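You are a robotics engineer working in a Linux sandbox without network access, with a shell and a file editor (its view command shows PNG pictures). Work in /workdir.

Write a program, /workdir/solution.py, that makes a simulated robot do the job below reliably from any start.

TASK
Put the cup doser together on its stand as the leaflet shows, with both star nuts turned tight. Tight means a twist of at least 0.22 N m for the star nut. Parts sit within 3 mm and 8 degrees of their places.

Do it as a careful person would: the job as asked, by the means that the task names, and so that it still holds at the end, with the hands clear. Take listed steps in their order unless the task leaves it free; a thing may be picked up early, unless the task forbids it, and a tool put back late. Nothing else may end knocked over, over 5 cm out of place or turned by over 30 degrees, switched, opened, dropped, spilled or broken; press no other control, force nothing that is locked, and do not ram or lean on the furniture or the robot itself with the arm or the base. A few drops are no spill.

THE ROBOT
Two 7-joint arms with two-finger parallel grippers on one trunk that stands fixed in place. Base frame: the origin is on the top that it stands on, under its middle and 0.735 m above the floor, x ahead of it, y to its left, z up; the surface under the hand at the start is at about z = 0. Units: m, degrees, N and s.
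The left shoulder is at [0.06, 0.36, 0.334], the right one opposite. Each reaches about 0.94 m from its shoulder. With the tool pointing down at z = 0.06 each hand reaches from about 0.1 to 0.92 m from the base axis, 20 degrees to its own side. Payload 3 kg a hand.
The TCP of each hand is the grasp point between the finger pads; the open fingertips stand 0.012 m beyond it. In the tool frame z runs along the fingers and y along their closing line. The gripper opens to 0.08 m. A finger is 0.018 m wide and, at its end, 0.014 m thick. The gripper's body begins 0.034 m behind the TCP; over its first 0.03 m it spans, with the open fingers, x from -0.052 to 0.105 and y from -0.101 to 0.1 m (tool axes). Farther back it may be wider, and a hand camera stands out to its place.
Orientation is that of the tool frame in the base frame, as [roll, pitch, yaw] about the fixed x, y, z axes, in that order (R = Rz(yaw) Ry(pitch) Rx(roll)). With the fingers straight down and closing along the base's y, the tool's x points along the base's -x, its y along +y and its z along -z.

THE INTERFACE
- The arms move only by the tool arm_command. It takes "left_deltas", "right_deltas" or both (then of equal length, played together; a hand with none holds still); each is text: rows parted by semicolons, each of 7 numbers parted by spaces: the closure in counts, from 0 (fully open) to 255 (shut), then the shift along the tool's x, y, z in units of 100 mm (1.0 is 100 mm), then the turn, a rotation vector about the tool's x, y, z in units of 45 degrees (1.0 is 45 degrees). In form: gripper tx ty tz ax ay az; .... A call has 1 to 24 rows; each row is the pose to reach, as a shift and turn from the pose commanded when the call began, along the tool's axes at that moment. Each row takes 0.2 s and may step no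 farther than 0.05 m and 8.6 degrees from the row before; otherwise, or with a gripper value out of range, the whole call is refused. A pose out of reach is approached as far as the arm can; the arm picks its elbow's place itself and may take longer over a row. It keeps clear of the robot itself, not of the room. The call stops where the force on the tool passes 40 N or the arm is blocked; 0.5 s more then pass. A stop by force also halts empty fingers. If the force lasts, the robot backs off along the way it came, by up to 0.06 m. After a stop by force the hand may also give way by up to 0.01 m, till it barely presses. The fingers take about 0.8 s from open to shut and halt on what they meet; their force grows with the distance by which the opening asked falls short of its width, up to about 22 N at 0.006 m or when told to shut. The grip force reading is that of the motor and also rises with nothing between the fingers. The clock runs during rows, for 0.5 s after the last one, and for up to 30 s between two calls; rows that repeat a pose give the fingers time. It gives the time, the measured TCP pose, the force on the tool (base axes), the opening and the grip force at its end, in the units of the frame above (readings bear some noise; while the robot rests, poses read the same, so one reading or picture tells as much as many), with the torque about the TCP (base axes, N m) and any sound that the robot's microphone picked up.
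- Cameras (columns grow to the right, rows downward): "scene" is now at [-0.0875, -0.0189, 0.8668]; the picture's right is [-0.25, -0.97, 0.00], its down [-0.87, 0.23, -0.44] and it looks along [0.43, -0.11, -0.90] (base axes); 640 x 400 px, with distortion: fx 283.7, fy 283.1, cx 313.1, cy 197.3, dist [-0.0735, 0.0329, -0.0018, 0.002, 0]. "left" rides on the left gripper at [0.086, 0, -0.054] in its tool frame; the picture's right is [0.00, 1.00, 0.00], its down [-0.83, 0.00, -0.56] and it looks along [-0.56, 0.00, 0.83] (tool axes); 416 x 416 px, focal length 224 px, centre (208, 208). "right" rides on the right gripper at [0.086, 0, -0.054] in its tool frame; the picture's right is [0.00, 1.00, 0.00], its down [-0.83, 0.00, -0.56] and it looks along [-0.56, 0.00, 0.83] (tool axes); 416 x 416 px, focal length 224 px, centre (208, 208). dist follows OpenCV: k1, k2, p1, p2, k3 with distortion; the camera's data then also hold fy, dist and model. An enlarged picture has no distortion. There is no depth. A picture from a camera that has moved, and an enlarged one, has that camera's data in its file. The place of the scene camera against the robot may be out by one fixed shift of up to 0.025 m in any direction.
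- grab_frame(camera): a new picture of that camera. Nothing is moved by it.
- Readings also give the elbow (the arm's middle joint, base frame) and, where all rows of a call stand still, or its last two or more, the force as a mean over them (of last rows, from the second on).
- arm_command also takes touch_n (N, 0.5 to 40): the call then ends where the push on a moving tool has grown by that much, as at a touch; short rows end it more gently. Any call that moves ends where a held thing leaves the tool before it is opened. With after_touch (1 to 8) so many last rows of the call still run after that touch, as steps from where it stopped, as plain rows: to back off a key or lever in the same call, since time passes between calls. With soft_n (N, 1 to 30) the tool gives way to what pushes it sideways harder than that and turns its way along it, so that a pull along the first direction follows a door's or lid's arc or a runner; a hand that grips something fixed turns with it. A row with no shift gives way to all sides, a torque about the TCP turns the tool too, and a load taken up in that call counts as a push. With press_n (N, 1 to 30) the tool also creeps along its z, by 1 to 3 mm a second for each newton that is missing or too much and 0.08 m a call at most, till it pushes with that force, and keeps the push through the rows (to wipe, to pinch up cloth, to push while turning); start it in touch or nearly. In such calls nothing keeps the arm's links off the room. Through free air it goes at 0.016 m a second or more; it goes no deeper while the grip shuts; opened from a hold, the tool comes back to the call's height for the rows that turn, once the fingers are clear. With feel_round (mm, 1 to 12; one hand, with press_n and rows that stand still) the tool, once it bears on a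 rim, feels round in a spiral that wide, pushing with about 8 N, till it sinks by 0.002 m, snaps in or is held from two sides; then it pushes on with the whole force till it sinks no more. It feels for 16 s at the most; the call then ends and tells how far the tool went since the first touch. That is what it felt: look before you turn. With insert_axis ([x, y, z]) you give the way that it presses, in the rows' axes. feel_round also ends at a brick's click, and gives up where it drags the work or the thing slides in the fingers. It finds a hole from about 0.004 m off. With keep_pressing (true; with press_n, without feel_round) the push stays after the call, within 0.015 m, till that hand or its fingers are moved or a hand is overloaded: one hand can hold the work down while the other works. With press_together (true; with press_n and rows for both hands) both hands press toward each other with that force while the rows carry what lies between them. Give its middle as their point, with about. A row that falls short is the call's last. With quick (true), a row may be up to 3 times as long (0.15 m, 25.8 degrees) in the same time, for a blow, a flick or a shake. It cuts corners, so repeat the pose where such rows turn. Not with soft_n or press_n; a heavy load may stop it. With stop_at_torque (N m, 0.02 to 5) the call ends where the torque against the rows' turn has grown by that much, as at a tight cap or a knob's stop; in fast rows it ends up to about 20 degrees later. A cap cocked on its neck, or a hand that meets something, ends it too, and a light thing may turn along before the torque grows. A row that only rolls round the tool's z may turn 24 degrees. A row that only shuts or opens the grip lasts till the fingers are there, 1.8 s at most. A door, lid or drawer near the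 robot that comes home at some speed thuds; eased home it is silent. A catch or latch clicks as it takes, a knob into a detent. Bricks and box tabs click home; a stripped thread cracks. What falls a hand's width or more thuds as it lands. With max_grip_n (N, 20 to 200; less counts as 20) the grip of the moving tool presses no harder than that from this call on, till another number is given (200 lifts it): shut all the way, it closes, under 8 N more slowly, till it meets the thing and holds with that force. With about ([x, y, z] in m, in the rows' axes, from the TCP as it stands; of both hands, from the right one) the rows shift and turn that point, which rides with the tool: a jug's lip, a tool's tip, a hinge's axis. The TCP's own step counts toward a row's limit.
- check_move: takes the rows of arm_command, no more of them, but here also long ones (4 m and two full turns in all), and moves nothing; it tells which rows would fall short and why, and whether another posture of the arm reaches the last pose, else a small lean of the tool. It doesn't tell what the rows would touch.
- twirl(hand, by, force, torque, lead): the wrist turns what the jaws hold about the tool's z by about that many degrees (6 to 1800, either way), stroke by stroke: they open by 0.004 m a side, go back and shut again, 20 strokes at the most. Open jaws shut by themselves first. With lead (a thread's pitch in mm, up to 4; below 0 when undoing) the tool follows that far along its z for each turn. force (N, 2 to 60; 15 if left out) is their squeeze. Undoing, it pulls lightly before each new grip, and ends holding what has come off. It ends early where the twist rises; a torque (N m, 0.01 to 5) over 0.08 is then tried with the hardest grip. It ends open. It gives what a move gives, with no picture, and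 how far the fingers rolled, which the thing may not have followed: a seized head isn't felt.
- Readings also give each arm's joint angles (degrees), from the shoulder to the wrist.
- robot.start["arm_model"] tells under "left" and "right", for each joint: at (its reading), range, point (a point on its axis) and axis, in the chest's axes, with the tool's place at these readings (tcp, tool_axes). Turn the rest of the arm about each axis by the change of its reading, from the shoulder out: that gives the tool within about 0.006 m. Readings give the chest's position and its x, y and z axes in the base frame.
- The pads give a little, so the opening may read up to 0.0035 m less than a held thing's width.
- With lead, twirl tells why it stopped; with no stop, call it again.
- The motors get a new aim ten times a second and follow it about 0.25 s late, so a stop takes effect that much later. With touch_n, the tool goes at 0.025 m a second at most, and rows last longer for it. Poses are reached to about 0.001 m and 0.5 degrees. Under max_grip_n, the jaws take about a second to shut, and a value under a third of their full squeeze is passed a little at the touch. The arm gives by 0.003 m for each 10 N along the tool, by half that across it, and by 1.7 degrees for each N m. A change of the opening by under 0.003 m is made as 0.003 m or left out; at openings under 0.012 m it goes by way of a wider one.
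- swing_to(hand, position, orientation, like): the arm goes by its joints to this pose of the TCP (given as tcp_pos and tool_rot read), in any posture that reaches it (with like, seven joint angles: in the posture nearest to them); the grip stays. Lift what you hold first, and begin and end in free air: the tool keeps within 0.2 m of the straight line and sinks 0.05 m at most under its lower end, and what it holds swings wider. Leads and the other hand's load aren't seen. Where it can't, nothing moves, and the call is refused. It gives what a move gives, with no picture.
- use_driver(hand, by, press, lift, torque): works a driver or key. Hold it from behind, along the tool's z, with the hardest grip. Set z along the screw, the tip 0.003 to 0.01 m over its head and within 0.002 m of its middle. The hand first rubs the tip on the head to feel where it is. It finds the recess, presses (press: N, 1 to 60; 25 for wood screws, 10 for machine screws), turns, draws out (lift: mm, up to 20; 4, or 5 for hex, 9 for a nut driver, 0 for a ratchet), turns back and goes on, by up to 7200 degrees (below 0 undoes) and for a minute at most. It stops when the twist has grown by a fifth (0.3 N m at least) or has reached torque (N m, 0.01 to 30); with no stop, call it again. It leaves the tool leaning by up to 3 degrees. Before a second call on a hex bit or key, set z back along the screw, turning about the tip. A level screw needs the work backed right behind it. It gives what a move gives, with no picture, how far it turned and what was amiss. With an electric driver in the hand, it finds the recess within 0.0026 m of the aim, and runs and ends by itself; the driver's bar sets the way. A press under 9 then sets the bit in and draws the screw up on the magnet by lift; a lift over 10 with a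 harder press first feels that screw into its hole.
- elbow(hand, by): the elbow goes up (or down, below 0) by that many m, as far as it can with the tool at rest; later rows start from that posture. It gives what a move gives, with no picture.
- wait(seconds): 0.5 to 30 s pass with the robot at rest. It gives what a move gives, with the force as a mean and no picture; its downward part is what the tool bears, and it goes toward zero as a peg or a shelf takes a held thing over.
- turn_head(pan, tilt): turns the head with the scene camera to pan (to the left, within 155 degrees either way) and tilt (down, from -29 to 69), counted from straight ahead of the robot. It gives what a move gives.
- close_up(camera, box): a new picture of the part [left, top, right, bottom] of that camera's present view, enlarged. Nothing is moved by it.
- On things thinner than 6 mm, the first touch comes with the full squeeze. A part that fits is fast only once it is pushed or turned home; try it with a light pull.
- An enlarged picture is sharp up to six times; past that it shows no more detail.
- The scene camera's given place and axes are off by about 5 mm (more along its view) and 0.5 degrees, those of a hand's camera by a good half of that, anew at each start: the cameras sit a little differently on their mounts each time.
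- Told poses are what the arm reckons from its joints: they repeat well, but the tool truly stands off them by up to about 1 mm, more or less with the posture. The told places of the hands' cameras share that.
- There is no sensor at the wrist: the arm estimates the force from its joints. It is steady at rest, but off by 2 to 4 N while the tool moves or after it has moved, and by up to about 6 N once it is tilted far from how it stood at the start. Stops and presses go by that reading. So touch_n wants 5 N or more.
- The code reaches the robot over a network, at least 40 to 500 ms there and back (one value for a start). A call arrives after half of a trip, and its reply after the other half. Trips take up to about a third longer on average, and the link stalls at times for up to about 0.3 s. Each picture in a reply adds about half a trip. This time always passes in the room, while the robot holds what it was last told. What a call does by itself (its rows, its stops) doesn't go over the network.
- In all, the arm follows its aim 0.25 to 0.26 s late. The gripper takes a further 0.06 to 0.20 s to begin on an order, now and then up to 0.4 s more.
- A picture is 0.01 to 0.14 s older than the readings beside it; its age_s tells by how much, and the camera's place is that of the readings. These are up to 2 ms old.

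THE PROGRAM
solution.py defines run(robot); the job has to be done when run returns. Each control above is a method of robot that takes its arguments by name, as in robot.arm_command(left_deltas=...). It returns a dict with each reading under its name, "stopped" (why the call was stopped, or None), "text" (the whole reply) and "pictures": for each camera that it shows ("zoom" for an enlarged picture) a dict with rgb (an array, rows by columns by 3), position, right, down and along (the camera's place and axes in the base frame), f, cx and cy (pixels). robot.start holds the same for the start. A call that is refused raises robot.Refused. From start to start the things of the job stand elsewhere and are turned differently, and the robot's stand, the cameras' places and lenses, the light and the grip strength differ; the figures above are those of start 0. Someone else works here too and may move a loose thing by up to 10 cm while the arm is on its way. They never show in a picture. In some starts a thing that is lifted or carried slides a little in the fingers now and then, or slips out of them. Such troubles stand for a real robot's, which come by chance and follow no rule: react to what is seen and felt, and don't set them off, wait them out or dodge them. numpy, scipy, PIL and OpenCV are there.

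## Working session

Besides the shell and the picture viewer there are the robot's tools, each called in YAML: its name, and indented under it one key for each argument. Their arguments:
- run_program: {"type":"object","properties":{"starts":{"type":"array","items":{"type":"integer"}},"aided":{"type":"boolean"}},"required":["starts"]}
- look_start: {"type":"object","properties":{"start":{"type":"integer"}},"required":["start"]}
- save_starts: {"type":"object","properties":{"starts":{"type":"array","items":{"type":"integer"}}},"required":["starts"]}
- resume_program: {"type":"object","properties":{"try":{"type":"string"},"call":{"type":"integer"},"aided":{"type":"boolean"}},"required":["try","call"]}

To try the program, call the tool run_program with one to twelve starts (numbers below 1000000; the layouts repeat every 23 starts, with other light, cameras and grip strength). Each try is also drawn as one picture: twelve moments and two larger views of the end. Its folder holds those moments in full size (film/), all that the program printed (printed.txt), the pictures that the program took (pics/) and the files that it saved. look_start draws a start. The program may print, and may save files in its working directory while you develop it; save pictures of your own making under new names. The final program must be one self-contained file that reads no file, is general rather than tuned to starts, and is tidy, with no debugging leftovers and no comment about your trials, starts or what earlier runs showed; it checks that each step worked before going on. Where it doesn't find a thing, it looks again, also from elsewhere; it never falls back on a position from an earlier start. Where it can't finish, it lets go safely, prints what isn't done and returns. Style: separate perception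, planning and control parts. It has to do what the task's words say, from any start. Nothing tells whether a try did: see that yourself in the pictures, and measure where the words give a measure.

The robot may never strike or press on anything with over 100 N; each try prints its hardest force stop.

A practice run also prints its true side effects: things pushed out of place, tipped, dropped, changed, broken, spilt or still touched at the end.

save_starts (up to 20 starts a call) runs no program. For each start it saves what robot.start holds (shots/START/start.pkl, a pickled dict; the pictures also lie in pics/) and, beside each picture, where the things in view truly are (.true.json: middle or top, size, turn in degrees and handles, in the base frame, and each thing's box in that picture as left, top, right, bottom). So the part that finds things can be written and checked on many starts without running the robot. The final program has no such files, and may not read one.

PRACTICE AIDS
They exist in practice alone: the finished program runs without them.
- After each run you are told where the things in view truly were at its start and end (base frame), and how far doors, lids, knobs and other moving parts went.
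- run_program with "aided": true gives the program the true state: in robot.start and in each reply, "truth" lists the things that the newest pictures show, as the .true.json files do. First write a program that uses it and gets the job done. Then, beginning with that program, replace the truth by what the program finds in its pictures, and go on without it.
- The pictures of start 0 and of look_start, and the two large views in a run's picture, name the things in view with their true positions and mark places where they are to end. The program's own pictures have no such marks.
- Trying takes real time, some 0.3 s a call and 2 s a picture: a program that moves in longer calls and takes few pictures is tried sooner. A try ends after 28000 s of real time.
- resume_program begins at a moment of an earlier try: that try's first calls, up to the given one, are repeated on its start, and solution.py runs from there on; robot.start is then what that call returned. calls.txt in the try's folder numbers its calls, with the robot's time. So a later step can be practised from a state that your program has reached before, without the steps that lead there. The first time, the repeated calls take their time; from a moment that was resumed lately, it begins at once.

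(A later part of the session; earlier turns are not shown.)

View /workdir/v/a.png

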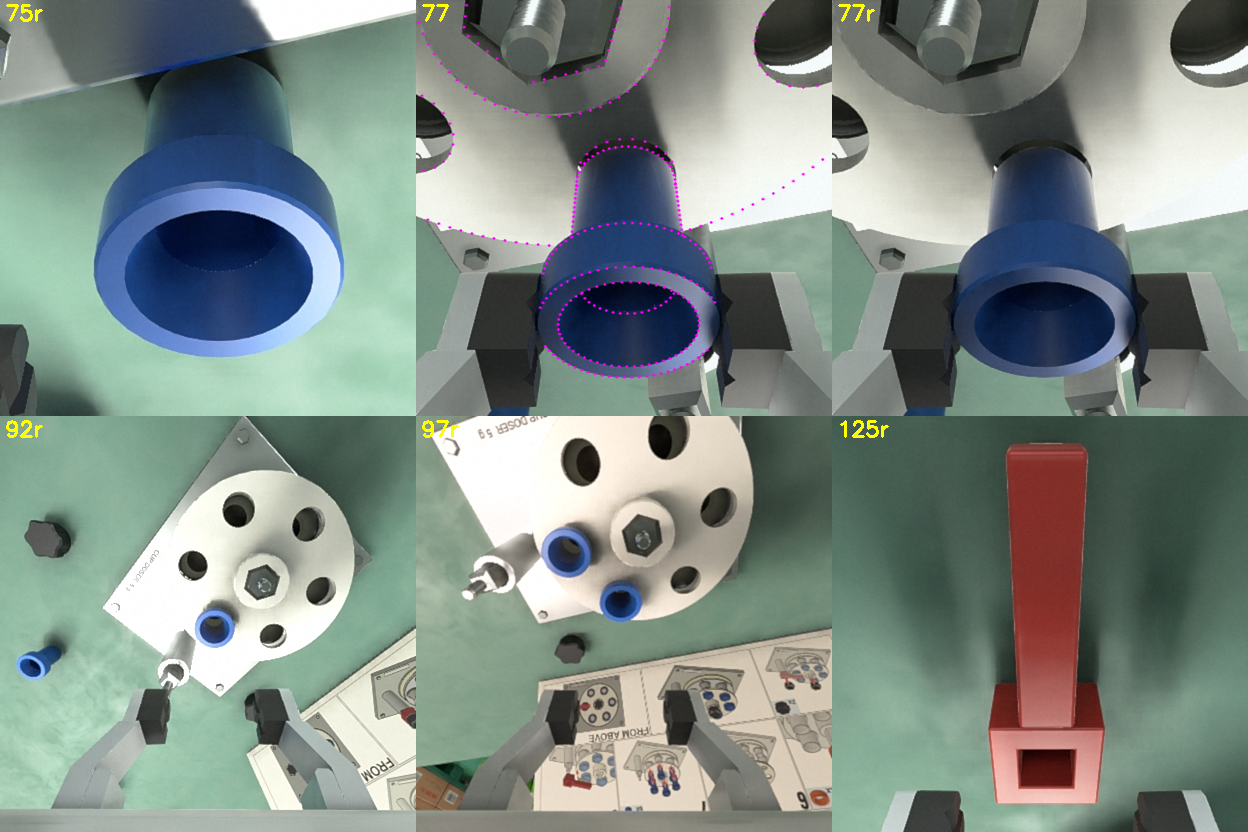

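```bash
cd /workdir && ls && wc -l src/*.py && cat src/p1_geometry.py
```

```text
build.sh
devlib.py
dump.py
ed.py
exp1.py
exp2.py
exp3.py
fd2.py
fd3.py
fd4.py
fd5.py
fitdims.py
kin.py
meas.py
mont.py
par.pkl
pics
resume.pkl
resume.py
runs
shots
solution.py
src
start0
t_det.py
t_log.py
t_parts.py
t_plan.py
t_rel.py
t_stand.py
t_std.py
t_track.py
t_track2.py
v
  111 src/dev_tail.py
  393 src/p1_geometry.py
  337 src/p2_perception.py
  305 src/p3_planning.py
  201 src/p4_control.py
  551 src/p5_task.py
 1898 total
"""Assembles the cup doser on its stand, in the order of the leaflet.

Sections: geometry (poses and measured shapes), perception (edge models matched to
pictures), planning (reach and clearance), control (the arms) and the job itself.
Lengths are in metres and angles in degrees, except that shapes are given in millimetres.
"""
import copy
import functools
import itertools
from dataclasses import dataclass

import cv2
import numpy as np
from scipy.optimize import least_squares
from scipy.spatial import cKDTree
from scipy.spatial.transform import Rotation

MM = 0.001


# --------------------------------------------------------------------------------------
# Geometry
# --------------------------------------------------------------------------------------

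def make_pose(position=(0, 0, 0), rotation=np.eye(3)):
    pose = np.eye(4)
    pose[:3, :3], pose[:3, 3] = rotation, position
    return pose


def shift(x=0.0, y=0.0, z=0.0):
    return make_pose((x, y, z))


def spin(rotation_vector):
    return Rotation.from_rotvec(rotation_vector, degrees=True).as_matrix()


def turn(x=0.0, y=0.0, z=0.0):
    return make_pose(rotation=spin([x, y, z]))


def rotation_vector(pose):
    return Rotation.from_matrix(pose[:3, :3]).as_rotvec(degrees=True)


def inverse(pose):
    return make_pose(-pose[:3, :3].T @ pose[:3, 3], pose[:3, :3].T)


def apply(pose, points):
    return np.asarray(points) @ pose[:3, :3].T + pose[:3, 3]


def heading(pose):
    return np.degrees(np.arctan2(pose[1, 0], pose[0, 0]))


def lean(pose):
    """Angle between a pose's z axis and the vertical."""
    return np.degrees(np.arccos(np.clip(pose[2, 2], -1, 1)))


def apart(a, b):
    """Distance and angle between two poses."""
    return np.linalg.norm(a[:3, 3] - b[:3, 3]), np.linalg.norm(rotation_vector(inverse(a) @ b))


def close(a, b, distance, angle):
    return all(np.less(apart(a, b), (distance, angle)))


def blend(a, b, share):
    return make_pose(a[:3, 3] + (b[:3, 3] - a[:3, 3]) * share, a[:3, :3] @ spin(rotation_vector(inverse(a) @ b) * share))


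def between(a, b, step, angle):
    """Evenly spaced poses after a, up to and including b."""
    count = int(np.ceil(max(*np.divide(apart(a, b), (step, angle)), 1e-6)))
    return [blend(a, b, share) for share in np.arange(1, count + 1) / count]


def at_level(pose, z):
    return shift(z=z - pose[2, 3]) @ pose


def unit(degrees):
    angle = np.radians(degrees)
    return np.stack([np.cos(angle), np.sin(angle)], -1)


def at_height(points, z):
    return np.c_[points, np.broadcast_to(z, len(points))]


def slab_span(start, direction, half):
    """Where lines enter and leave the slab |s| < half."""
    direction = np.where(np.abs(direction) < 1e-9, 1e-9, direction)
    a, b = (-half - start) / direction, (half - start) / direction
    return np.minimum(a, b), np.maximum(a, b)


class Circle:
    def __init__(self, radius, centre=(0, 0)):
        self.radius, self.centre = radius * MM, np.array(centre) * MM

    def loop(self, spacing):
        """Points along the outline and its directions there."""
        angles = np.linspace(0, 360, max(10, int(2 * np.pi * self.radius / spacing)), endpoint=False)
        return self.centre + self.radius * unit(angles), unit(angles + 90)

    def extremes(self, eye):
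        """The places of the upright edges that are seen from an eye."""
        offset = eye[:2] - self.centre
        if np.hypot(*offset) <= self.radius:
            return np.zeros((0, 2))
        spread = np.arccos(self.radius / np.hypot(*offset)) * np.array([1, -1])
        return self.centre + self.radius * unit(np.degrees(np.arctan2(offset[1], offset[0]) + spread))

    def span(self, start, direction, grow):
        start = start - self.centre
        a, b = (direction ** 2).sum(1) + 1e-14, (start * direction).sum(1)
        root = np.sqrt(np.maximum(b * b - a * ((start ** 2).sum(1) - (self.radius + grow) ** 2), 0))
        return (-b - root) / a, (-b + root) / a

    def distance(self, points):
        return np.hypot(points[:, 0] - self.centre[0], points[:, 1] - self.centre[1]) - self.radius


class Polygon:
    """A convex outline with pairs of parallel sides; the first pair faces along x."""

    def __init__(self, widths, centre=(0, 0)):
        self.halves, self.centre = np.array(widths) * MM / 2, np.array(centre) * MM
        sides = unit(np.arange(2 * len(widths)) * 180 / len(widths))
        self.normals, halves = sides[:len(widths)], np.tile(self.halves, 2)
        self.corners = self.centre + [np.linalg.solve(sides[[i - 1, i]], halves[[i - 1, i]])
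                                      for i in range(len(sides))]

    def loop(self, spacing):
        points, directions = [], []
        for a, b in zip(self.corners, np.roll(self.corners, -1, 0)):
            count = max(2, int(np.hypot(*(b - a)) / spacing))
            points.append(a + np.outer((np.arange(count) + 0.5) / count, b - a))
            directions.append(np.tile((b - a) / np.hypot(*(b - a)), (count, 1)))
        return np.vstack(points), np.vstack(directions)

    def extremes(self, eye):
        return self.corners

    def span(self, start, direction, grow):
        enter, leave = slab_span((start - self.centre) @ self.normals.T, direction @ self.normals.T,
                                 self.halves + grow)
        return enter.max(1), leave.min(1)

    def distance(self, points):
        return (np.abs((points[:, :2] - self.centre) @ self.normals.T) - self.halves).max(1)


def rectangle(x0, x1, y0, y1):
    return Polygon((abs(x1 - x0), abs(y1 - y0)), ((x0 + x1) / 2, (y0 + y1) / 2))


def hexagon(width):
    return Polygon((width,) * 3)


def star(radius, depth, z):
    """Edge points and directions of a six-lobed outline with a lobe along x."""
    angles = np.arange(0, 360, 5.0)
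    points = unit(angles) * (radius + depth * np.cos(np.radians(6 * angles)))[:, None] * MM
    directions = np.roll(points, -1, 0) - np.roll(points, 1, 0)
    return at_height(points, z * MM), at_height(directions / np.hypot(*directions.T)[:, None], 0)


class Block:
    """An upright prism with holes through it. `edges` names those that show in pictures."""

    def __init__(self, outline, bottom, top, holes=(), edges='top bottom sides', spacing=1.5):
        self.outline, self.holes, self.edges = outline, holes, edges
        self.bottom, self.top, self.spacing = bottom * MM, top * MM, spacing * MM

    def loops(self):
        for outline in (self.outline, *self.holes):
            points, directions = outline.loop(self.spacing)
            for name, z in (('top', self.top), ('bottom', self.bottom)):
                if name in self.edges:
                    yield at_height(points, z), at_height(directions, 0)

    def sides(self, eye):
        heights = np.arange(self.bottom + self.spacing, self.top - self.spacing / 2, self.spacing)
        for place in self.outline.extremes(eye) if 'sides' in self.edges else ():
            yield at_height(np.tile(place, (len(heights), 1)), heights), np.tile([0, 0, 1.0], (len(heights), 1))

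    def hides(self, points, sight, grow):
        enter, leave = slab_span(points[:, 2] - (self.top + self.bottom) / 2, sight[:, 2],
                                 (self.top - self.bottom) / 2 + grow)
        near, far = self.outline.span(points[:, :2], sight[:, :2], grow)
        enter, leave = np.maximum(np.maximum(enter, near), 0), np.minimum(np.minimum(leave, far), 1)
        hidden = enter < leave
        for hole in self.holes if hidden.any() else ():
            near, far = hole.span(points[:, :2], sight[:, :2], -grow)
            hidden &= (near > enter) | (far < leave)
        return hidden

    def distance(self, points):
        return np.maximum(self.outline.distance(points),
                          np.maximum(points[:, 2] - self.top, self.bottom - points[:, 2]))

    def surface(self):
        spacing = max(4 * MM, 1.5 * self.spacing)
        rim = np.vstack([self.outline.loop(spacing)[0], getattr(self.outline, 'corners', np.zeros((0, 2)))])
        levels = np.linspace(self.bottom, self.top, int((self.top - self.bottom) / (1.5 * spacing)) + 2)
        face = np.array(list(itertools.product(*(np.arange(a, b, 1.5 * spacing)
                                                 for a, b in zip(rim.min(0), rim.max(0))))))
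        return np.vstack([at_height(rim, z) for z in levels]
                         + [at_height(face[self.outline.distance(face) < 0], self.top)])


class Shape:
    """A rigid body made of blocks, with the edges by which it is recognised."""

    def __init__(self, *blocks, loops=()):
        self.blocks = blocks
        self.loops = [loop for block in blocks for loop in block.loops()] + list(loops)
        self.surface = np.vstack([block.surface for block in blocks])
        self.low, self.high = self.surface.min(0), self.surface.max(0)
        self.middle, self.height = (self.low + self.high) / 2, self.high[2]
        self.radius = np.linalg.norm(self.surface - self.middle, axis=1).max()

    def edges(self, eye):
        lines = self.loops + [side for block in self.blocks for side in block.sides(eye)]
        return np.vstack([points for points, _ in lines]), np.vstack([along for _, along in lines])

    def hides(self, points, eye, grow):
        """Which of the points this shape, thickened by `grow`, hides from the eye."""
        return np.any([block.hides(points, eye - points, grow) for block in self.blocks], axis=0)

    def distance(self, points, limit):
        """How near the points come to this shape (below zero: inside it), up to `limit`."""
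        points = points[np.all((points > self.low - limit) & (points < self.high + limit), axis=1)]
        return min(block.distance(points[(points[:, 2] > block.bottom - limit) & (points[:, 2] < block.top + limit)])
                   .min(initial=limit) for block in self.blocks)


def tube(inner, outer, bottom, top, **options):
    return Block(Circle(outer), bottom, top, [Circle(inner)], **options)


def box(x0, x1, y0, y1, bottom, top, edges='', **options):
    return Block(rectangle(x0, x1, y0, y1), bottom, top, edges=edges, **options)


def disc(hole_radius, hub_radius):
    holes = [Circle(hole_radius, HOLE_CIRCLE / MM * unit(60 * i)) for i in range(6)]
    return Shape(Block(Circle(77.7), 0, 6, holes, edges='top', spacing=3),
                 Block(Circle(hub_radius), 6, 26, [hexagon(24.3)], edges='top sides', spacing=2))


@functools.lru_cache(maxsize=64)
def hand_shape(opening):
    """The gripper with its camera, in the tool frame."""
    half = opening / MM / 2
    fingers = [box(-wide, wide, side * (half + inner), side * (half + outer), back, front)
               for side in (1, -1)
               for wide, inner, outer, back, front in ((9, 0, 14.5, -6, 12), (10, 6, 21, -14, -6),
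                                                       (10.5, 11, 26.5, -34, -14))]
    return Shape(*fingers, box(-22, 22, -103, 103, -118, -34, spacing=8), box(-53, -22, -17, 17, -81, -43),
                 box(69, 106, -14, 14, -83, -46), box(22, 69, -8, 8, -98, -70),
                 Block(Circle(47), -290, -95, edges='', spacing=12),
                 box(-35, 35, 0, 90, -162, -118, spacing=12))


HOLE_CIRCLE = 55 * MM
POST = 112 * MM

# The stand's origin is under the shaft, and its x axis points at the post.
STAND = Shape(box(-95, 144.5, -99, 88, 0, 12, edges='top', spacing=4),
              Block(Circle(79.8), 12, 16, edges='top', spacing=3),
              Block(hexagon(24), 16, 87.5, spacing=2), Block(hexagon(19), 87.5, 91, edges='top'),
              Block(Circle(3.9), 91, 107, edges='sides'),
              Block(Polygon((14, 14), (112, 0)), 12, 100, spacing=2),
              Block(Polygon((10, 10), (112, 0)), 100, 103, edges='top'),
              Block(Circle(3.9, (112, 0)), 103, 119, edges='sides'))

# The leaflet's origin is the middle of its lower edge; its z axis is the printed side.
LEAFLET = Shape(box(0, 305, -210, 210, -4, 0, edges='top', spacing=6))
LEAFLET_SLOPE = turn(y=-63.5)
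LEAFLET_PROP = Shape(*(box(0.5 * z, 190 - 0.3 * z, -210, 210, z - 25, z, spacing=10) for z in range(25, 226, 25)))

TRUNK = Shape(Block(Circle(48), 0, 92, edges='', spacing=4), box(-108, 71, -30, 30, 90, 110, spacing=3),
              *(Block(Circle(22, (-0.13 * (z - 110), 0)), z, z + 60, edges='', spacing=6) for z in range(110, 660, 60)),
              *(block for y in (-360, 360) for block in (
                  Block(Circle(80, (60, y)), 0, 420, edges='', spacing=6),
                  box(-95, 72, y - 100, y + 100, 0, 25, spacing=6), box(-95, 60, y - 80, y + 80, 25, 135, spacing=8))))


@dataclass(frozen=True, eq=False)
class Kind:
    """A kind of part. Its origin is the middle of its underside, as it is fitted."""
    name: str
    shape: Shape
    colour: str
    share: float          # the least share of its area that shows this colour
    symmetry: int = 1     # how many turns about z look alike; 0 for a round part
    width: float = 0.0    # across the place where it is gripped
    overlap: float = 0.0  # how far the fingertips reach down past its top
    tumbles: tuple = ()   # the tilts, other than upright, at which it comes to rest


RING = Kind('thrust ring', Shape(tube(14.5, 21.7, 0, 10)), 'brass', 0.08, 0, 44 * MM, 8 * MM)
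SLEEVE = Kind('post sleeve', Shape(tube(10.25, 14.8, 0, 71, spacing=2)), 'dark', 0.05, 0, 30 * MM, 13 * MM, (90,))
CUP_DISC = Kind('cup disc', disc(15.3, 20.2), 'pale', 0.3, 6, 41 * MM, 11 * MM)
CUP = Kind('dosing cup', Shape(tube(13.7, 15, 0, 38.5), tube(15, 18.4, 14.5, 17)),
           'dark', 0.15, 0, 30 * MM, 12 * MM, (99, 180))
SPACER = Kind('dose spacer', Shape(tube(14.5, 20.8, 0, 14)), 'orange', 0.1, 0, 42 * MM, 9 * MM)
LINER_DISC = Kind('liner disc', disc(12.3, 20.7), 'pale', 0.3, 6, 42 * MM, 13 * MM)
LINER = Kind('cup liner', Shape(tube(10, 12, 1, 30, edges='bottom sides'), tube(10, 11, 0, 1, edges=''),
                                tube(13, 16.9, 30, 40, edges='top sides'), tube(10, 16.9, 30, 31, edges='bottom')),
             'blue', 0.4, 0, 34 * MM, 8 * MM, (80, 180))
SCRAPER = Kind('scraper', Shape(Block(Polygon((29.7, 29.7)), 0, 20, [Polygon((14.7, 14.7))]),
                                box(-78, -15, -7, 7, 11, 20, edges='top bottom sides', spacing=2.5),
                                box(-76, -33, -3, 3, 0, 11)), 'red', 0.45, 1, 30 * MM, 13 * MM)
NUT = Kind('star nut', Shape(Block(Circle(15), 0, 10, edges='bottom'), Block(Circle(16.5), 10, 21, edges=''),
                             loops=[star(16.3, 1.5, 22), star(17.9, 1.55, 20.5)]),
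           'grey', 0.6, 6, 36 * MM, 7 * MM, (90, 180))
KINDS = (RING, SLEEVE, CUP_DISC, CUP, SPACER, LINER_DISC, LINER, SCRAPER, NUT)


@dataclass(frozen=True, eq=False)
class Seat:
    """Where a part belongs: on the stand, or on the disc that `on` names."""
    kind: Kind
    pose: np.ndarray
    depth: float          # how far the part slides on its shaft or in its hole
    on: Kind = None


def holes(kind, on, z, depth):
    return [Seat(kind, shift(*HOLE_CIRCLE * unit(60 * i), z), depth, on) for i in range(6)]


# The leaflet's steps 2 to 9.
SEATS = [Seat(SLEEVE, shift(POST, 0, 12 * MM), 91 * MM), Seat(RING, shift(z=16 * MM), 75 * MM),
         Seat(CUP_DISC, shift(z=26 * MM), 65 * MM),
         *holes(CUP, CUP_DISC, -8.5 * MM, 14.5 * MM),
         Seat(SPACER, shift(z=52 * MM), 39 * MM),
         Seat(LINER_DISC, shift(z=66 * MM), 25 * MM),
         *holes(LINER, LINER_DISC, -24 * MM, 30 * MM),
         Seat(SCRAPER, shift(POST, 0, 83 * MM), 20 * MM),
         Seat(NUT, shift(z=92 * MM), 15 * MM), Seat(NUT, shift(POST, 0, 103 * MM), 16 * MM)]


def last_seat(kind):
    return next(seat for seat in reversed(SEATS) if seat.kind is kind)


@dataclass(eq=False)
class Body:
    """A shape at a pose; `kind` is given for the doser's parts."""
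    shape: Shape
    pose: np.ndarray
    kind: Kind = None

    @property
    def middle(self):
        return apply(self.pose, self.shape.middle)

    @property
    def surface(self):
        return apply(self.pose, self.shape.surface)

    def moved(self, pose):
        return Body(self.shape, pose, self.kind)


def part_at(kind, pose):
    return Body(kind.shape, pose, kind)


def grounded(kind, pose):
    """A part's pose, raised or lowered until it touches the table."""
    return shift(z=-apply(pose, kind.shape.surface)[:, 2].min()) @ pose


def at_rest(part):
    """A part, put straight in the nearest of the ways in which it can rest on the table."""
    kind = part.kind
    tilt = min((0, *kind.tumbles), key=lambda tilt: abs(tilt - lean(part.pose)))
    yaw = heading(part.pose @ turn(y=-tilt)) if kind.symmetry or tilt % 180 else 0
    pose = grounded(kind, turn(z=yaw) @ turn(y=tilt))
    return part.moved(shift(*(part.middle - apply(pose, kind.shape.middle))[:2]) @ pose)
```

```bash
cd /workdir && cat src/p4_control.py
```

```text
# --------------------------------------------------------------------------------------
# Control
# --------------------------------------------------------------------------------------

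class Setback(Exception):
    """A step did not work; the job draws back, looks again and takes another run at it."""


class Slip(Setback):
    """A part has left the fingers."""


class Lost(Setback):
    """A part is nowhere to be seen."""


class Link:
    """The robot, with its latest readings."""

    def __init__(self, robot):
        self.robot, self.readings = robot, robot.start

    def call(self, control, **arguments):
        try:
            reply = getattr(self.robot, control)(**arguments)
        except self.robot.Refused as refusal:
            raise Setback(f'{control} was refused: {refusal}') from refusal
        if 'left_tcp_pos' in reply:
            self.readings = reply
        return reply

    def close_up(self, camera, box):
        reply = self.call('close_up', camera=camera, box=[int(side) for side in box])
        return Picture.from_reply(reply['pictures']['zoom'])


def closure_for(opening):
    return int(np.clip(round(255 * (1 - opening / 0.08)), 0, 255))


class Arm:
    VIEW, FOCAL = 416, 224
    ROWS = 22

    def __init__(self, link, side):
        self.link, self.side, self.chain = link, side, Chain(side)
        self.closure = closure_for(self.width)
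        self.commanded = self.pose      # rows count from this pose
        self.mount = None               # how the camera truly sits, once that has been measured
        self.load = None                # the part between the fingers, in the tool frame
        self.shut_width = 0.0

    def reading(self, name):
        return self.link.readings[f'{self.side}_{name}']

    @property
    def pose(self):
        return make_pose(self.reading('tcp_pos'), Rotation.from_euler('xyz', self.reading('tool_rot'), True).as_matrix())

    @property
    def joints(self):
        return np.array(self.reading('joint angles'))

    @property
    def width(self):
        return self.reading('width')

    @property
    def parked(self):
        return apart(self.pose, self.chain.forward(PARKED)[0])[0] < 0.03

    @property
    def riders(self):
        return [hand_at(self.width)] + ([self.load] if self.load else [])

    @property
    def carried(self):
        return self.load.moved(self.pose @ self.load.pose)

    @property
    def fingers(self):
        """What of the hand can hide things from its own camera."""
        return Body(Shape(*hand_at(self.width).shape.blocks[:7]), self.pose)

    def act(self, control, **arguments):
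        """A control that finds its own way, after which the tool is commanded to where it stands."""
        reply = self.link.call(control, hand=self.side, **arguments)
        self.commanded = self.pose
        return reply

    def rows(self, poses, **options):
        """Plays poses, one to a row. Tells whether the tool got to the last without being stopped."""
        start = inverse(self.commanded)
        steps = [np.r_[(start @ pose)[:3, 3] / 0.1, rotation_vector(start @ pose) / 45] for pose in poses]
        text = ';'.join(f'{self.closure} ' + ' '.join(f'{number:.5f}' for number in step) for step in steps)
        reply = self.link.call('arm_command', **{f'{self.side}_deltas': text}, **options)
        arrived = not reply['stopped'] and close(self.pose, poses[-1], 6 * MM, 2.5)
        self.commanded = blend(poses[-1], self.pose, 0.3) if arrived else self.pose
        self.check_load()
        return arrived

    def follow(self, way, **options):
        parts = [way[first:first + self.ROWS] for first in range(0, len(way), self.ROWS)]
        return all(self.rows(part + part[-1:], **options) for part in parts)

    def move(self, *poses, step=0.02, **options):
        """Goes along straight lines through the poses. Tells whether it got there."""
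        return self.follow([pose for a, b in zip([self.commanded, *poses], poses) for pose in between(a, b, step, 7)],
                           **options)

    def go(self, *poses, step=0.02, **options):
        if not self.move(*poses, step=step, **options):
            raise Setback(f'the {self.side} hand was stopped on its way')

    def settle(self, pose):
        """Goes to a nearby pose as exactly as the arm can."""
        for _ in range(3):
            if not close(self.pose, pose, 0.35 * MM, 0.4):
                self.go(pose, step=0.01)

    def feel_way_in(self):
        """Presses the load down on a rim and feels round until it sinks."""
        self.rows([self.commanded] * 3, press_n=8, feel_round=3, insert_axis=(-self.pose[2, :3]).tolist())
        self.commanded = self.pose

    def swing(self, stops):
        """Takes the tool along the path of a swing by the joints through the stops."""
        way = [pose for start, end in zip([self.joints, *stops], stops) for pose in self.chain.swing(start, end, 0.04, 7.5)]
        if not self.follow(way):
            raise Setback(f'the {self.side} arm was stopped on its way')
        if np.linalg.norm(self.chain.forward(self.joints)[1][0] - self.chain.forward(stops[-1])[1][0]) > 0.12:
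            self.straighten(stops[-1])

    def straighten(self, posture):
        """Brings the elbow back to where a posture has it, with the tool in its place."""
        self.act('swing_to', position=self.reading('tcp_pos'), orientation=self.reading('tool_rot'), like=posture.tolist())
        self.check_load()

    def open(self, opening):
        self.load = None
        if self.closure != closure_for(opening):
            self.closure = closure_for(opening)
            self.rows([self.commanded])

    def shut(self):
        self.closure = 255
        self.rows([self.commanded])
        self.shut_width = self.width

    def check_load(self):
        if self.load and self.width < self.shut_width - 0.009:
            name, self.load = self.load.kind.name, None
            raise Slip(f'the {name} slipped out of the fingers')

    def look(self, points=None):
        """A picture from the hand's camera, enlarged to the given points."""
        box = [0, 0, self.VIEW, self.VIEW]
        if points is not None:
            offsets = apply(inverse(self.pose), points) - CAMERA
            pixels = (self.VIEW / 2 + self.FOCAL * offsets @ np.c_[(0, 1, 0), np.cross(SIGHT, (0, 1, 0))]
                      / np.maximum(offsets @ SIGHT, 0.01)[:, None])
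            half = np.clip(np.ptp(pixels, axis=0).max() / 2 + 14, 45, self.VIEW / 2)
            middle = np.clip((pixels.min(0) + pixels.max(0)) / 2, half, self.VIEW - half)
            corner = np.round(middle - half)
            box = [*corner, *np.minimum(corner + int(2 * half), self.VIEW)]
        picture = self.link.close_up(self.side, box)
        # The camera is placed by the tool's reading, so that what it sees is in the frame in which the arm moves.
        pose = make_pose(apply(self.pose, CAMERA), picture.pose[:3, :3])
        return picture.seen_from(pose if self.mount is None else pose @ self.mount)

    def twirl(self, degrees, lead, torque):
        self.load = None
        reply = self.act('twirl', by=degrees, lead=lead, torque=torque)
        self.closure = closure_for(self.width)
        return reply


class Head:
    VIEWS = [(0, 65), (-15, 60), (15, 60), (0, 50)]     # pan and tilt
    SIZE, TILE = np.array([640, 400]), np.array([213, 133])

    def __init__(self, link):
        self.link, self.views = link, itertools.cycle(self.VIEWS)
        self.error = np.eye(4)      # from the told place of the camera to its true one

    def turn_to_next_view(self):
        pan, tilt = next(self.views)
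        self.link.call('turn_head', pan=pan, tilt=tilt)

    def overview(self):
        return self.link.close_up('scene', (0, 0, *self.SIZE))

    def close_up(self, pixel):
        corner = np.clip(np.round(pixel - self.TILE / 2), 0, self.SIZE - self.TILE)
        return self.link.close_up('scene', (*corner, *corner + self.TILE))

    def tiles(self):
        pictures = [self.close_up(np.array([u, v])) for v in (141, 236) for u in (136, 258, 380, 502)]
        return [picture.seen_from(self.error @ picture.pose) for picture in pictures]
```

```bash
cd /workdir && sed -n 1,290p src/p5_task.py
```

```text
# --------------------------------------------------------------------------------------
# The job
# --------------------------------------------------------------------------------------

class Workplace:
    """What is known of the table: the stand with what is fitted on it, the loose parts and the leaflets."""

    def __init__(self):
        self.stand = None
        self.leaflets, self.loose = [], []
        self.fitted = {}        # seat: its part's pose in the stand's frame
        self.ground = []        # places that are known to be on the table
        self.phantoms = []      # parts that the head saw and a closer look did not bear out
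        self.stale = True       # whether a part has got to an unknown place

    def base(self, seat, fitted=None):
        """The body that a seat belongs to."""
        return next((part_at(seat.on, self.stand.pose @ pose) for other, pose in (fitted or self.fitted).items()
                     if other.kind is seat.on), self.stand)

    def place(self, seat, fitted=None):
        return self.base(seat, fitted).pose @ seat.pose

    def fitted_before(self, seat):
        """What will have been fitted when a seat's turn comes."""
        fitted = dict(self.fitted)
        for other in SEATS[:SEATS.index(seat)]:
            fitted.setdefault(other, inverse(self.stand.pose) @ self.place(other, fitted))
        return fitted

    def fixtures(self, fitted=None):
        if self.stand is None:
            return [Body(TRUNK, np.eye(4))]
        return [Body(TRUNK, np.eye(4)), self.stand, *self.leaflets,
                *(part_at(seat.kind, self.stand.pose @ pose) for seat, pose in (fitted or self.fitted).items())]

    def bodies(self, without=None, fitted=None):
        return [body for body in self.fixtures(fitted) + self.loose
                if without is None or body.shape is not without.shape or apart(body.pose, without.pose)[0] > 5 * MM]

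    def space(self, without=None, fitted=None):
        props = [Body(LEAFLET_PROP, leaflet.pose @ inverse(LEAFLET_SLOPE)) for leaflet in self.leaflets]
        return Space(self.bodies(without, fitted) + props)

    def needed(self, kind):
        return sum(seat.kind is kind and seat not in self.fitted for seat in SEATS)

    def missing(self):
        return [kind for kind in KINDS if sum(part.kind is kind for part in self.loose) < self.needed(kind)]

    def discover(self, pictures, hiding=(), ignored=()):
        """Adds the missing parts that show in the pictures, upright or not."""
        for tumbled in (False, True):
            for match in find_parts(pictures, self.bodies() + list(hiding), self.missing(), tumbled):
                part = at_rest(match.body)
                if part.kind in self.missing() and not any(part.kind is other.kind and overlap(part, other)
                                                           for other in ignored):
                    self.loose.append(part)

    def take_sighting(self, seat, seen):
        """Brings the stand in line with where the body that a seat belongs to was seen."""
        turned = turn(z=heading(inverse(self.base(seat).pose) @ seen.pose))
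        self.stand = self.stand.moved(shift(*(seen.pose - self.base(seat).pose)[:2, 3]) @ self.stand.pose
                                      @ (np.eye(4) if seat.on else turned))
        for other, pose in self.fitted.items():
            if seat.on and seat.on in (other.kind, other.on):
                self.fitted[other] = turned @ pose


def on_table(body):
    return body.moved(make_pose(body.pose[:3, 3] * (1, 1, 0), spin([0, 0, heading(body.pose)])))


@dataclass
class Pick:
    part: Body
    grip: Grip
    way: Approach

    @property
    def cost(self):
        return self.way.cost

    @property
    def held(self):
        return inverse(self.grip.poses[-1]) @ self.part.pose


class Planner:
    """Chooses arms, grips and places."""

    def __init__(self, workplace, arms):
        self.workplace, self.arms = workplace, arms

    def effort(self, arm, pose):
        """What it costs to get an arm to a pose."""
        distance, angle = apart(arm.pose, pose)
        return 4 if arm.parked else min(2.0, 40 * distance + angle / 10) + 2 * distance

    def view(self, point, distance):
        space, bodies = self.workplace.space(), self.workplace.bodies()
        views = [view for side in self.arms if (view := plan_view(side, space, point, distance, bodies))]
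        return min(views, key=lambda view: view.cost + self.effort(self.arms[view.side], view.poses[0]), default=None)

    def calibration(self, arm):
        """Poses that roll a hand half round above the stand, with a swerve toward the post."""
        stand, space = self.workplace.stand.pose, self.workplace.space()
        rolls = np.arange(0, 181, 30)
        places = apply(stand, at_height(np.outer(np.sin(np.radians(rolls)), (0.07, 0)), 0.19))
        return cheapest(approach(arm.side, space, [shift(*place + offset) @ pointing_down(first + roll)
                                                   for place, roll in zip(places, rolls)], 30 * np.linalg.norm(offset))
                        for first in range(0, 360, 30) for offset in ((0, 0, 0), (0.03, 0.06, 0), (0.03, -0.06, 0)))

    def picks(self, part, arm, space, options):
        ways = [(grip, approach(arm.side, space, grip.poses, grip.cost + self.effort(arm, grip.poses[0])))
                for grip in options]
        return sorted((Pick(part, grip, way) for grip, way in ways if way), key=lambda pick: pick.cost)

    def fitting(self, arm, seat, held, space, fitted=None):
        place = self.workplace.place(seat, fitted)
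        mouth = apply(place, at_height(0.014 * unit(np.arange(0, 360, 30)), seat.depth + 2 * MM))
        bodies = self.workplace.fixtures(fitted)[1:]
        return cheapest(approach(arm.side, space, poses, cost + 8 * hidden_share(mouth, poses[1], bodies)
                                 + self.effort(arm, poses[0])) for cost, poses in fittings(seat, place, space, held))

    def direct_pick(self, part, seat, fitted=None):
        """A pick from which the same arm can bring the part to its seat."""
        space = self.workplace.space(part, fitted)
        options, best = grips(part, space) if lean(part.pose) < 45 else [], None
        for arm in self.arms.values():
            for pick in self.picks(part, arm, space, options)[:2]:
                fitting = self.fitting(arm, seat, pick.held, space, fitted)
                if fitting:
                    pick.way.cost += fitting.cost
                    best = cheapest([best, pick])
                    break
        return best

    def any_pick(self, part):
        space = self.workplace.space(part)
        options = grips(part, space, (0, -15, 15, -30, 28, -45))
        return cheapest(pick for arm in self.arms.values() for pick in self.picks(part, arm, space, options))

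    def set_down(self, arm, seat):
        """A way to put the arm's load on a free spot, if possible one from which it can be brought to its seat later."""
        workplace, kind = self.workplace, arm.load.kind
        fitted = workplace.fitted_before(seat)
        space = workplace.space(fitted=fitted)
        border = cv2.convexHull(np.float32(workplace.ground))
        spots = [spot for spot in itertools.product(np.arange(0.15, 0.65, 0.03), np.arange(-0.7, 0.7, 0.03))
                 if cv2.pointPolygonTest(border, spot, False) > 0]
        room = space.tree.query(at_height(spots, 0.015))[0] - kind.shape.high[1]
        costs = (np.hypot(*(spots - workplace.stand.pose[:2, 3]).T) + 0.5 * np.hypot(*(spots - arm.pose[:2, 3]).T)
                 - 4 * np.minimum(room, 0.06))
        hand, held = hand_at(arm.width + 0.014), standing(arm.load) @ inverse(arm.load.pose)
        fallback = None
        for index in [index for index in np.argsort(costs) if room[index] > 0.025][:150]:
            options = []
            for yaw in range(0, 360, 30):
                tool = shift(*spots[index]) @ turn(z=yaw) @ held
                poses = [shift(z=0.09) @ tool, shift(z=0.006) @ tool, tool]
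                gap = way_gap(space, poses, [hand, arm.load])
                options.append(approach(arm.side, space, poses, tightness(gap)) if gap > 0.008 else None)
            for way in sorted(filter(None, options), key=lambda way: way.cost)[:4 if kind is SCRAPER else 1]:
                part = at_rest(arm.load.moved(way.poses[-1] @ arm.load.pose))
                if lean(part.pose) > 45 or self.direct_pick(part, seat, fitted):
                    return way
                fallback = fallback or way
        return fallback


class Job:
    ATTEMPTS = 8
    THREAD_PITCH = 1.25
    TORQUE = 0.4
    # Where the hands look for missing parts: first where the robot hides the table from its head, then all over.
    LOOKOUTS = [(0.25, -0.62), (0.25, 0.6), (0.1, 0.0), (0.05, -0.2), (0.05, 0.2), (0.45, -0.75), (0.45, 0.7),
                *itertools.product((0.3, 0.6), (0.35, 0.0, -0.35))]

    def __init__(self, robot):
        self.link = Link(robot)
        self.arms = {side: Arm(self.link, side) for side in ('left', 'right')}
        self.head = Head(self.link)
        self.workplace = Workplace()
        self.planner = Planner(self.workplace, self.arms)

    # Getting about

    def travel(self, arm, posture):
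        for other in self.arms.values():
            if other is not arm:
                self.park(other)
        self.swing(arm, posture)

    def swing(self, arm, posture):
        stops = route(arm.chain, self.workplace.space(), arm.joints, posture, arm.riders)
        if stops is None:
            raise Setback(f'there is no clear way for the {arm.side} arm')
        arm.swing(stops)

    def park(self, *arms):
        for arm in arms:
            if not arm.parked:
                self.swing(arm, PARKED)
                arm.straighten(PARKED)

    def withdraw(self):
        """Lifts the hands out from between the things on the table."""
        for arm in self.arms.values():
            tool, space = arm.pose, self.workplace.space()
            rise = next((rise for rise in np.arange(0, 0.14, 0.01) if tool[2, 3] + rise > 0.11
                         and space.tool_gap(shift(z=rise) @ tool, arm.riders, 0.03) > 0.015), 0.02)
            if rise > 0:
                arm.move(shift(z=rise) @ tool, touch_n=20)

    # Looking

    def survey(self):
        """Finds the stand and the leaflets, and measures the head's camera and one hand's against the stand."""
        workplace, head = self.workplace, self.head
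        self.park(*self.arms.values())
        head.turn_to_next_view()
        overview = head.overview()
        found = find_stand(overview)
        if found is None:
            raise Setback('the stand was not found')
        seen = fit(head.close_up(overview.project(found.body.middle)), found.body,
                   Play((0.02, 0.02, 0.02), (0.3, 0.3, 5)), reach=6 * MM).body
        workplace.stand = rough = on_table(seen)
        leaflets = workplace.leaflets = find_leaflets(overview.seen_from(rough.pose @ inverse(seen.pose) @ overview.pose))
        self.calibrate(self.arms['right' if rough.pose[1, 3] > -0.1 else 'left'])
        head.error = workplace.stand.pose @ inverse(seen.pose)
        workplace.leaflets = [body.moved(workplace.stand.pose @ inverse(rough.pose) @ body.pose) for body in leaflets]
        workplace.ground = list(workplace.stand.surface[:, :2])

    def calibrate(self, arm):
        """Measures how a hand's camera sits by rolling the hand over the stand."""
        workplace, way = self.workplace, self.planner.calibration(arm)
        if way is None:
            raise Setback(f'the {arm.side} arm cannot reach the stand')
        self.travel(arm, way.posture)
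        views, stand = [], workplace.stand
        for index, pose in enumerate(way.poses[::3]):
            arm.go(*way.poses[max(0, 3 * index - 2):3 * index], pose)
            picture, others = arm.look(), workplace.bodies(workplace.stand) + [arm.fingers]
            rough = locate(picture, stand, Play((0.02, 0.02, 0.005), (0.5, 0.5, 5)), others, 0.04)
            views.append(fit(picture, rough.body, Play((0.005, 0.005, 0.005), (1, 1, 1)), others))
            if views[-1].support < 0.4:
                raise Setback('the stand was not where it had been seen')
            stand = on_table(views[-1].body)
        arm.mount, workplace.stand = calibrate(views, stand)

    def ready(self, side):
        arm = self.arms[side]
        if arm.mount is None:
            self.calibrate(arm)
        return arm

    def take_stock(self):
        """Finds the loose parts, with the head and, while any is missing, with the hands' cameras."""
        workplace = self.workplace
        self.park(*self.arms.values())
        workplace.loose = []
        workplace.discover(self.head.tiles(), ignored=workplace.phantoms)
        for place in self.LOOKOUTS:
            view = workplace.missing() and self.planner.view(np.array([*place, 0]), 0.32)
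            if view:
                arm = self.ready(view.side)
                self.travel(arm, view.posture)
                workplace.discover([arm.look()], [arm.fingers])
        workplace.ground += [part.middle[:2] for part in workplace.loose]
        workplace.stale = False

    def review(self, arm, part):
        """Looks at a loose part and its neighbours from above, and checks that it is still there."""
        workplace, picture = self.workplace, arm.look()
        gone = []
        for body in sorted(workplace.loose, key=lambda body: body is not part):
            others = workplace.bodies(body) + [arm.fingers]
            if body is part or (apart(body.pose, part.pose)[0] < 0.2 and picture.edges(body, others)[2] > 0.8):
                match = locate(picture, body, UNDER_HAND, others)
                if match.sure:
                    body.pose = at_rest(match.body).pose
                else:
                    gone.append(body)
        if gone:
            workplace.loose = [body for body in workplace.loose if body not in gone]
            count = len(workplace.loose) + len(gone)
```

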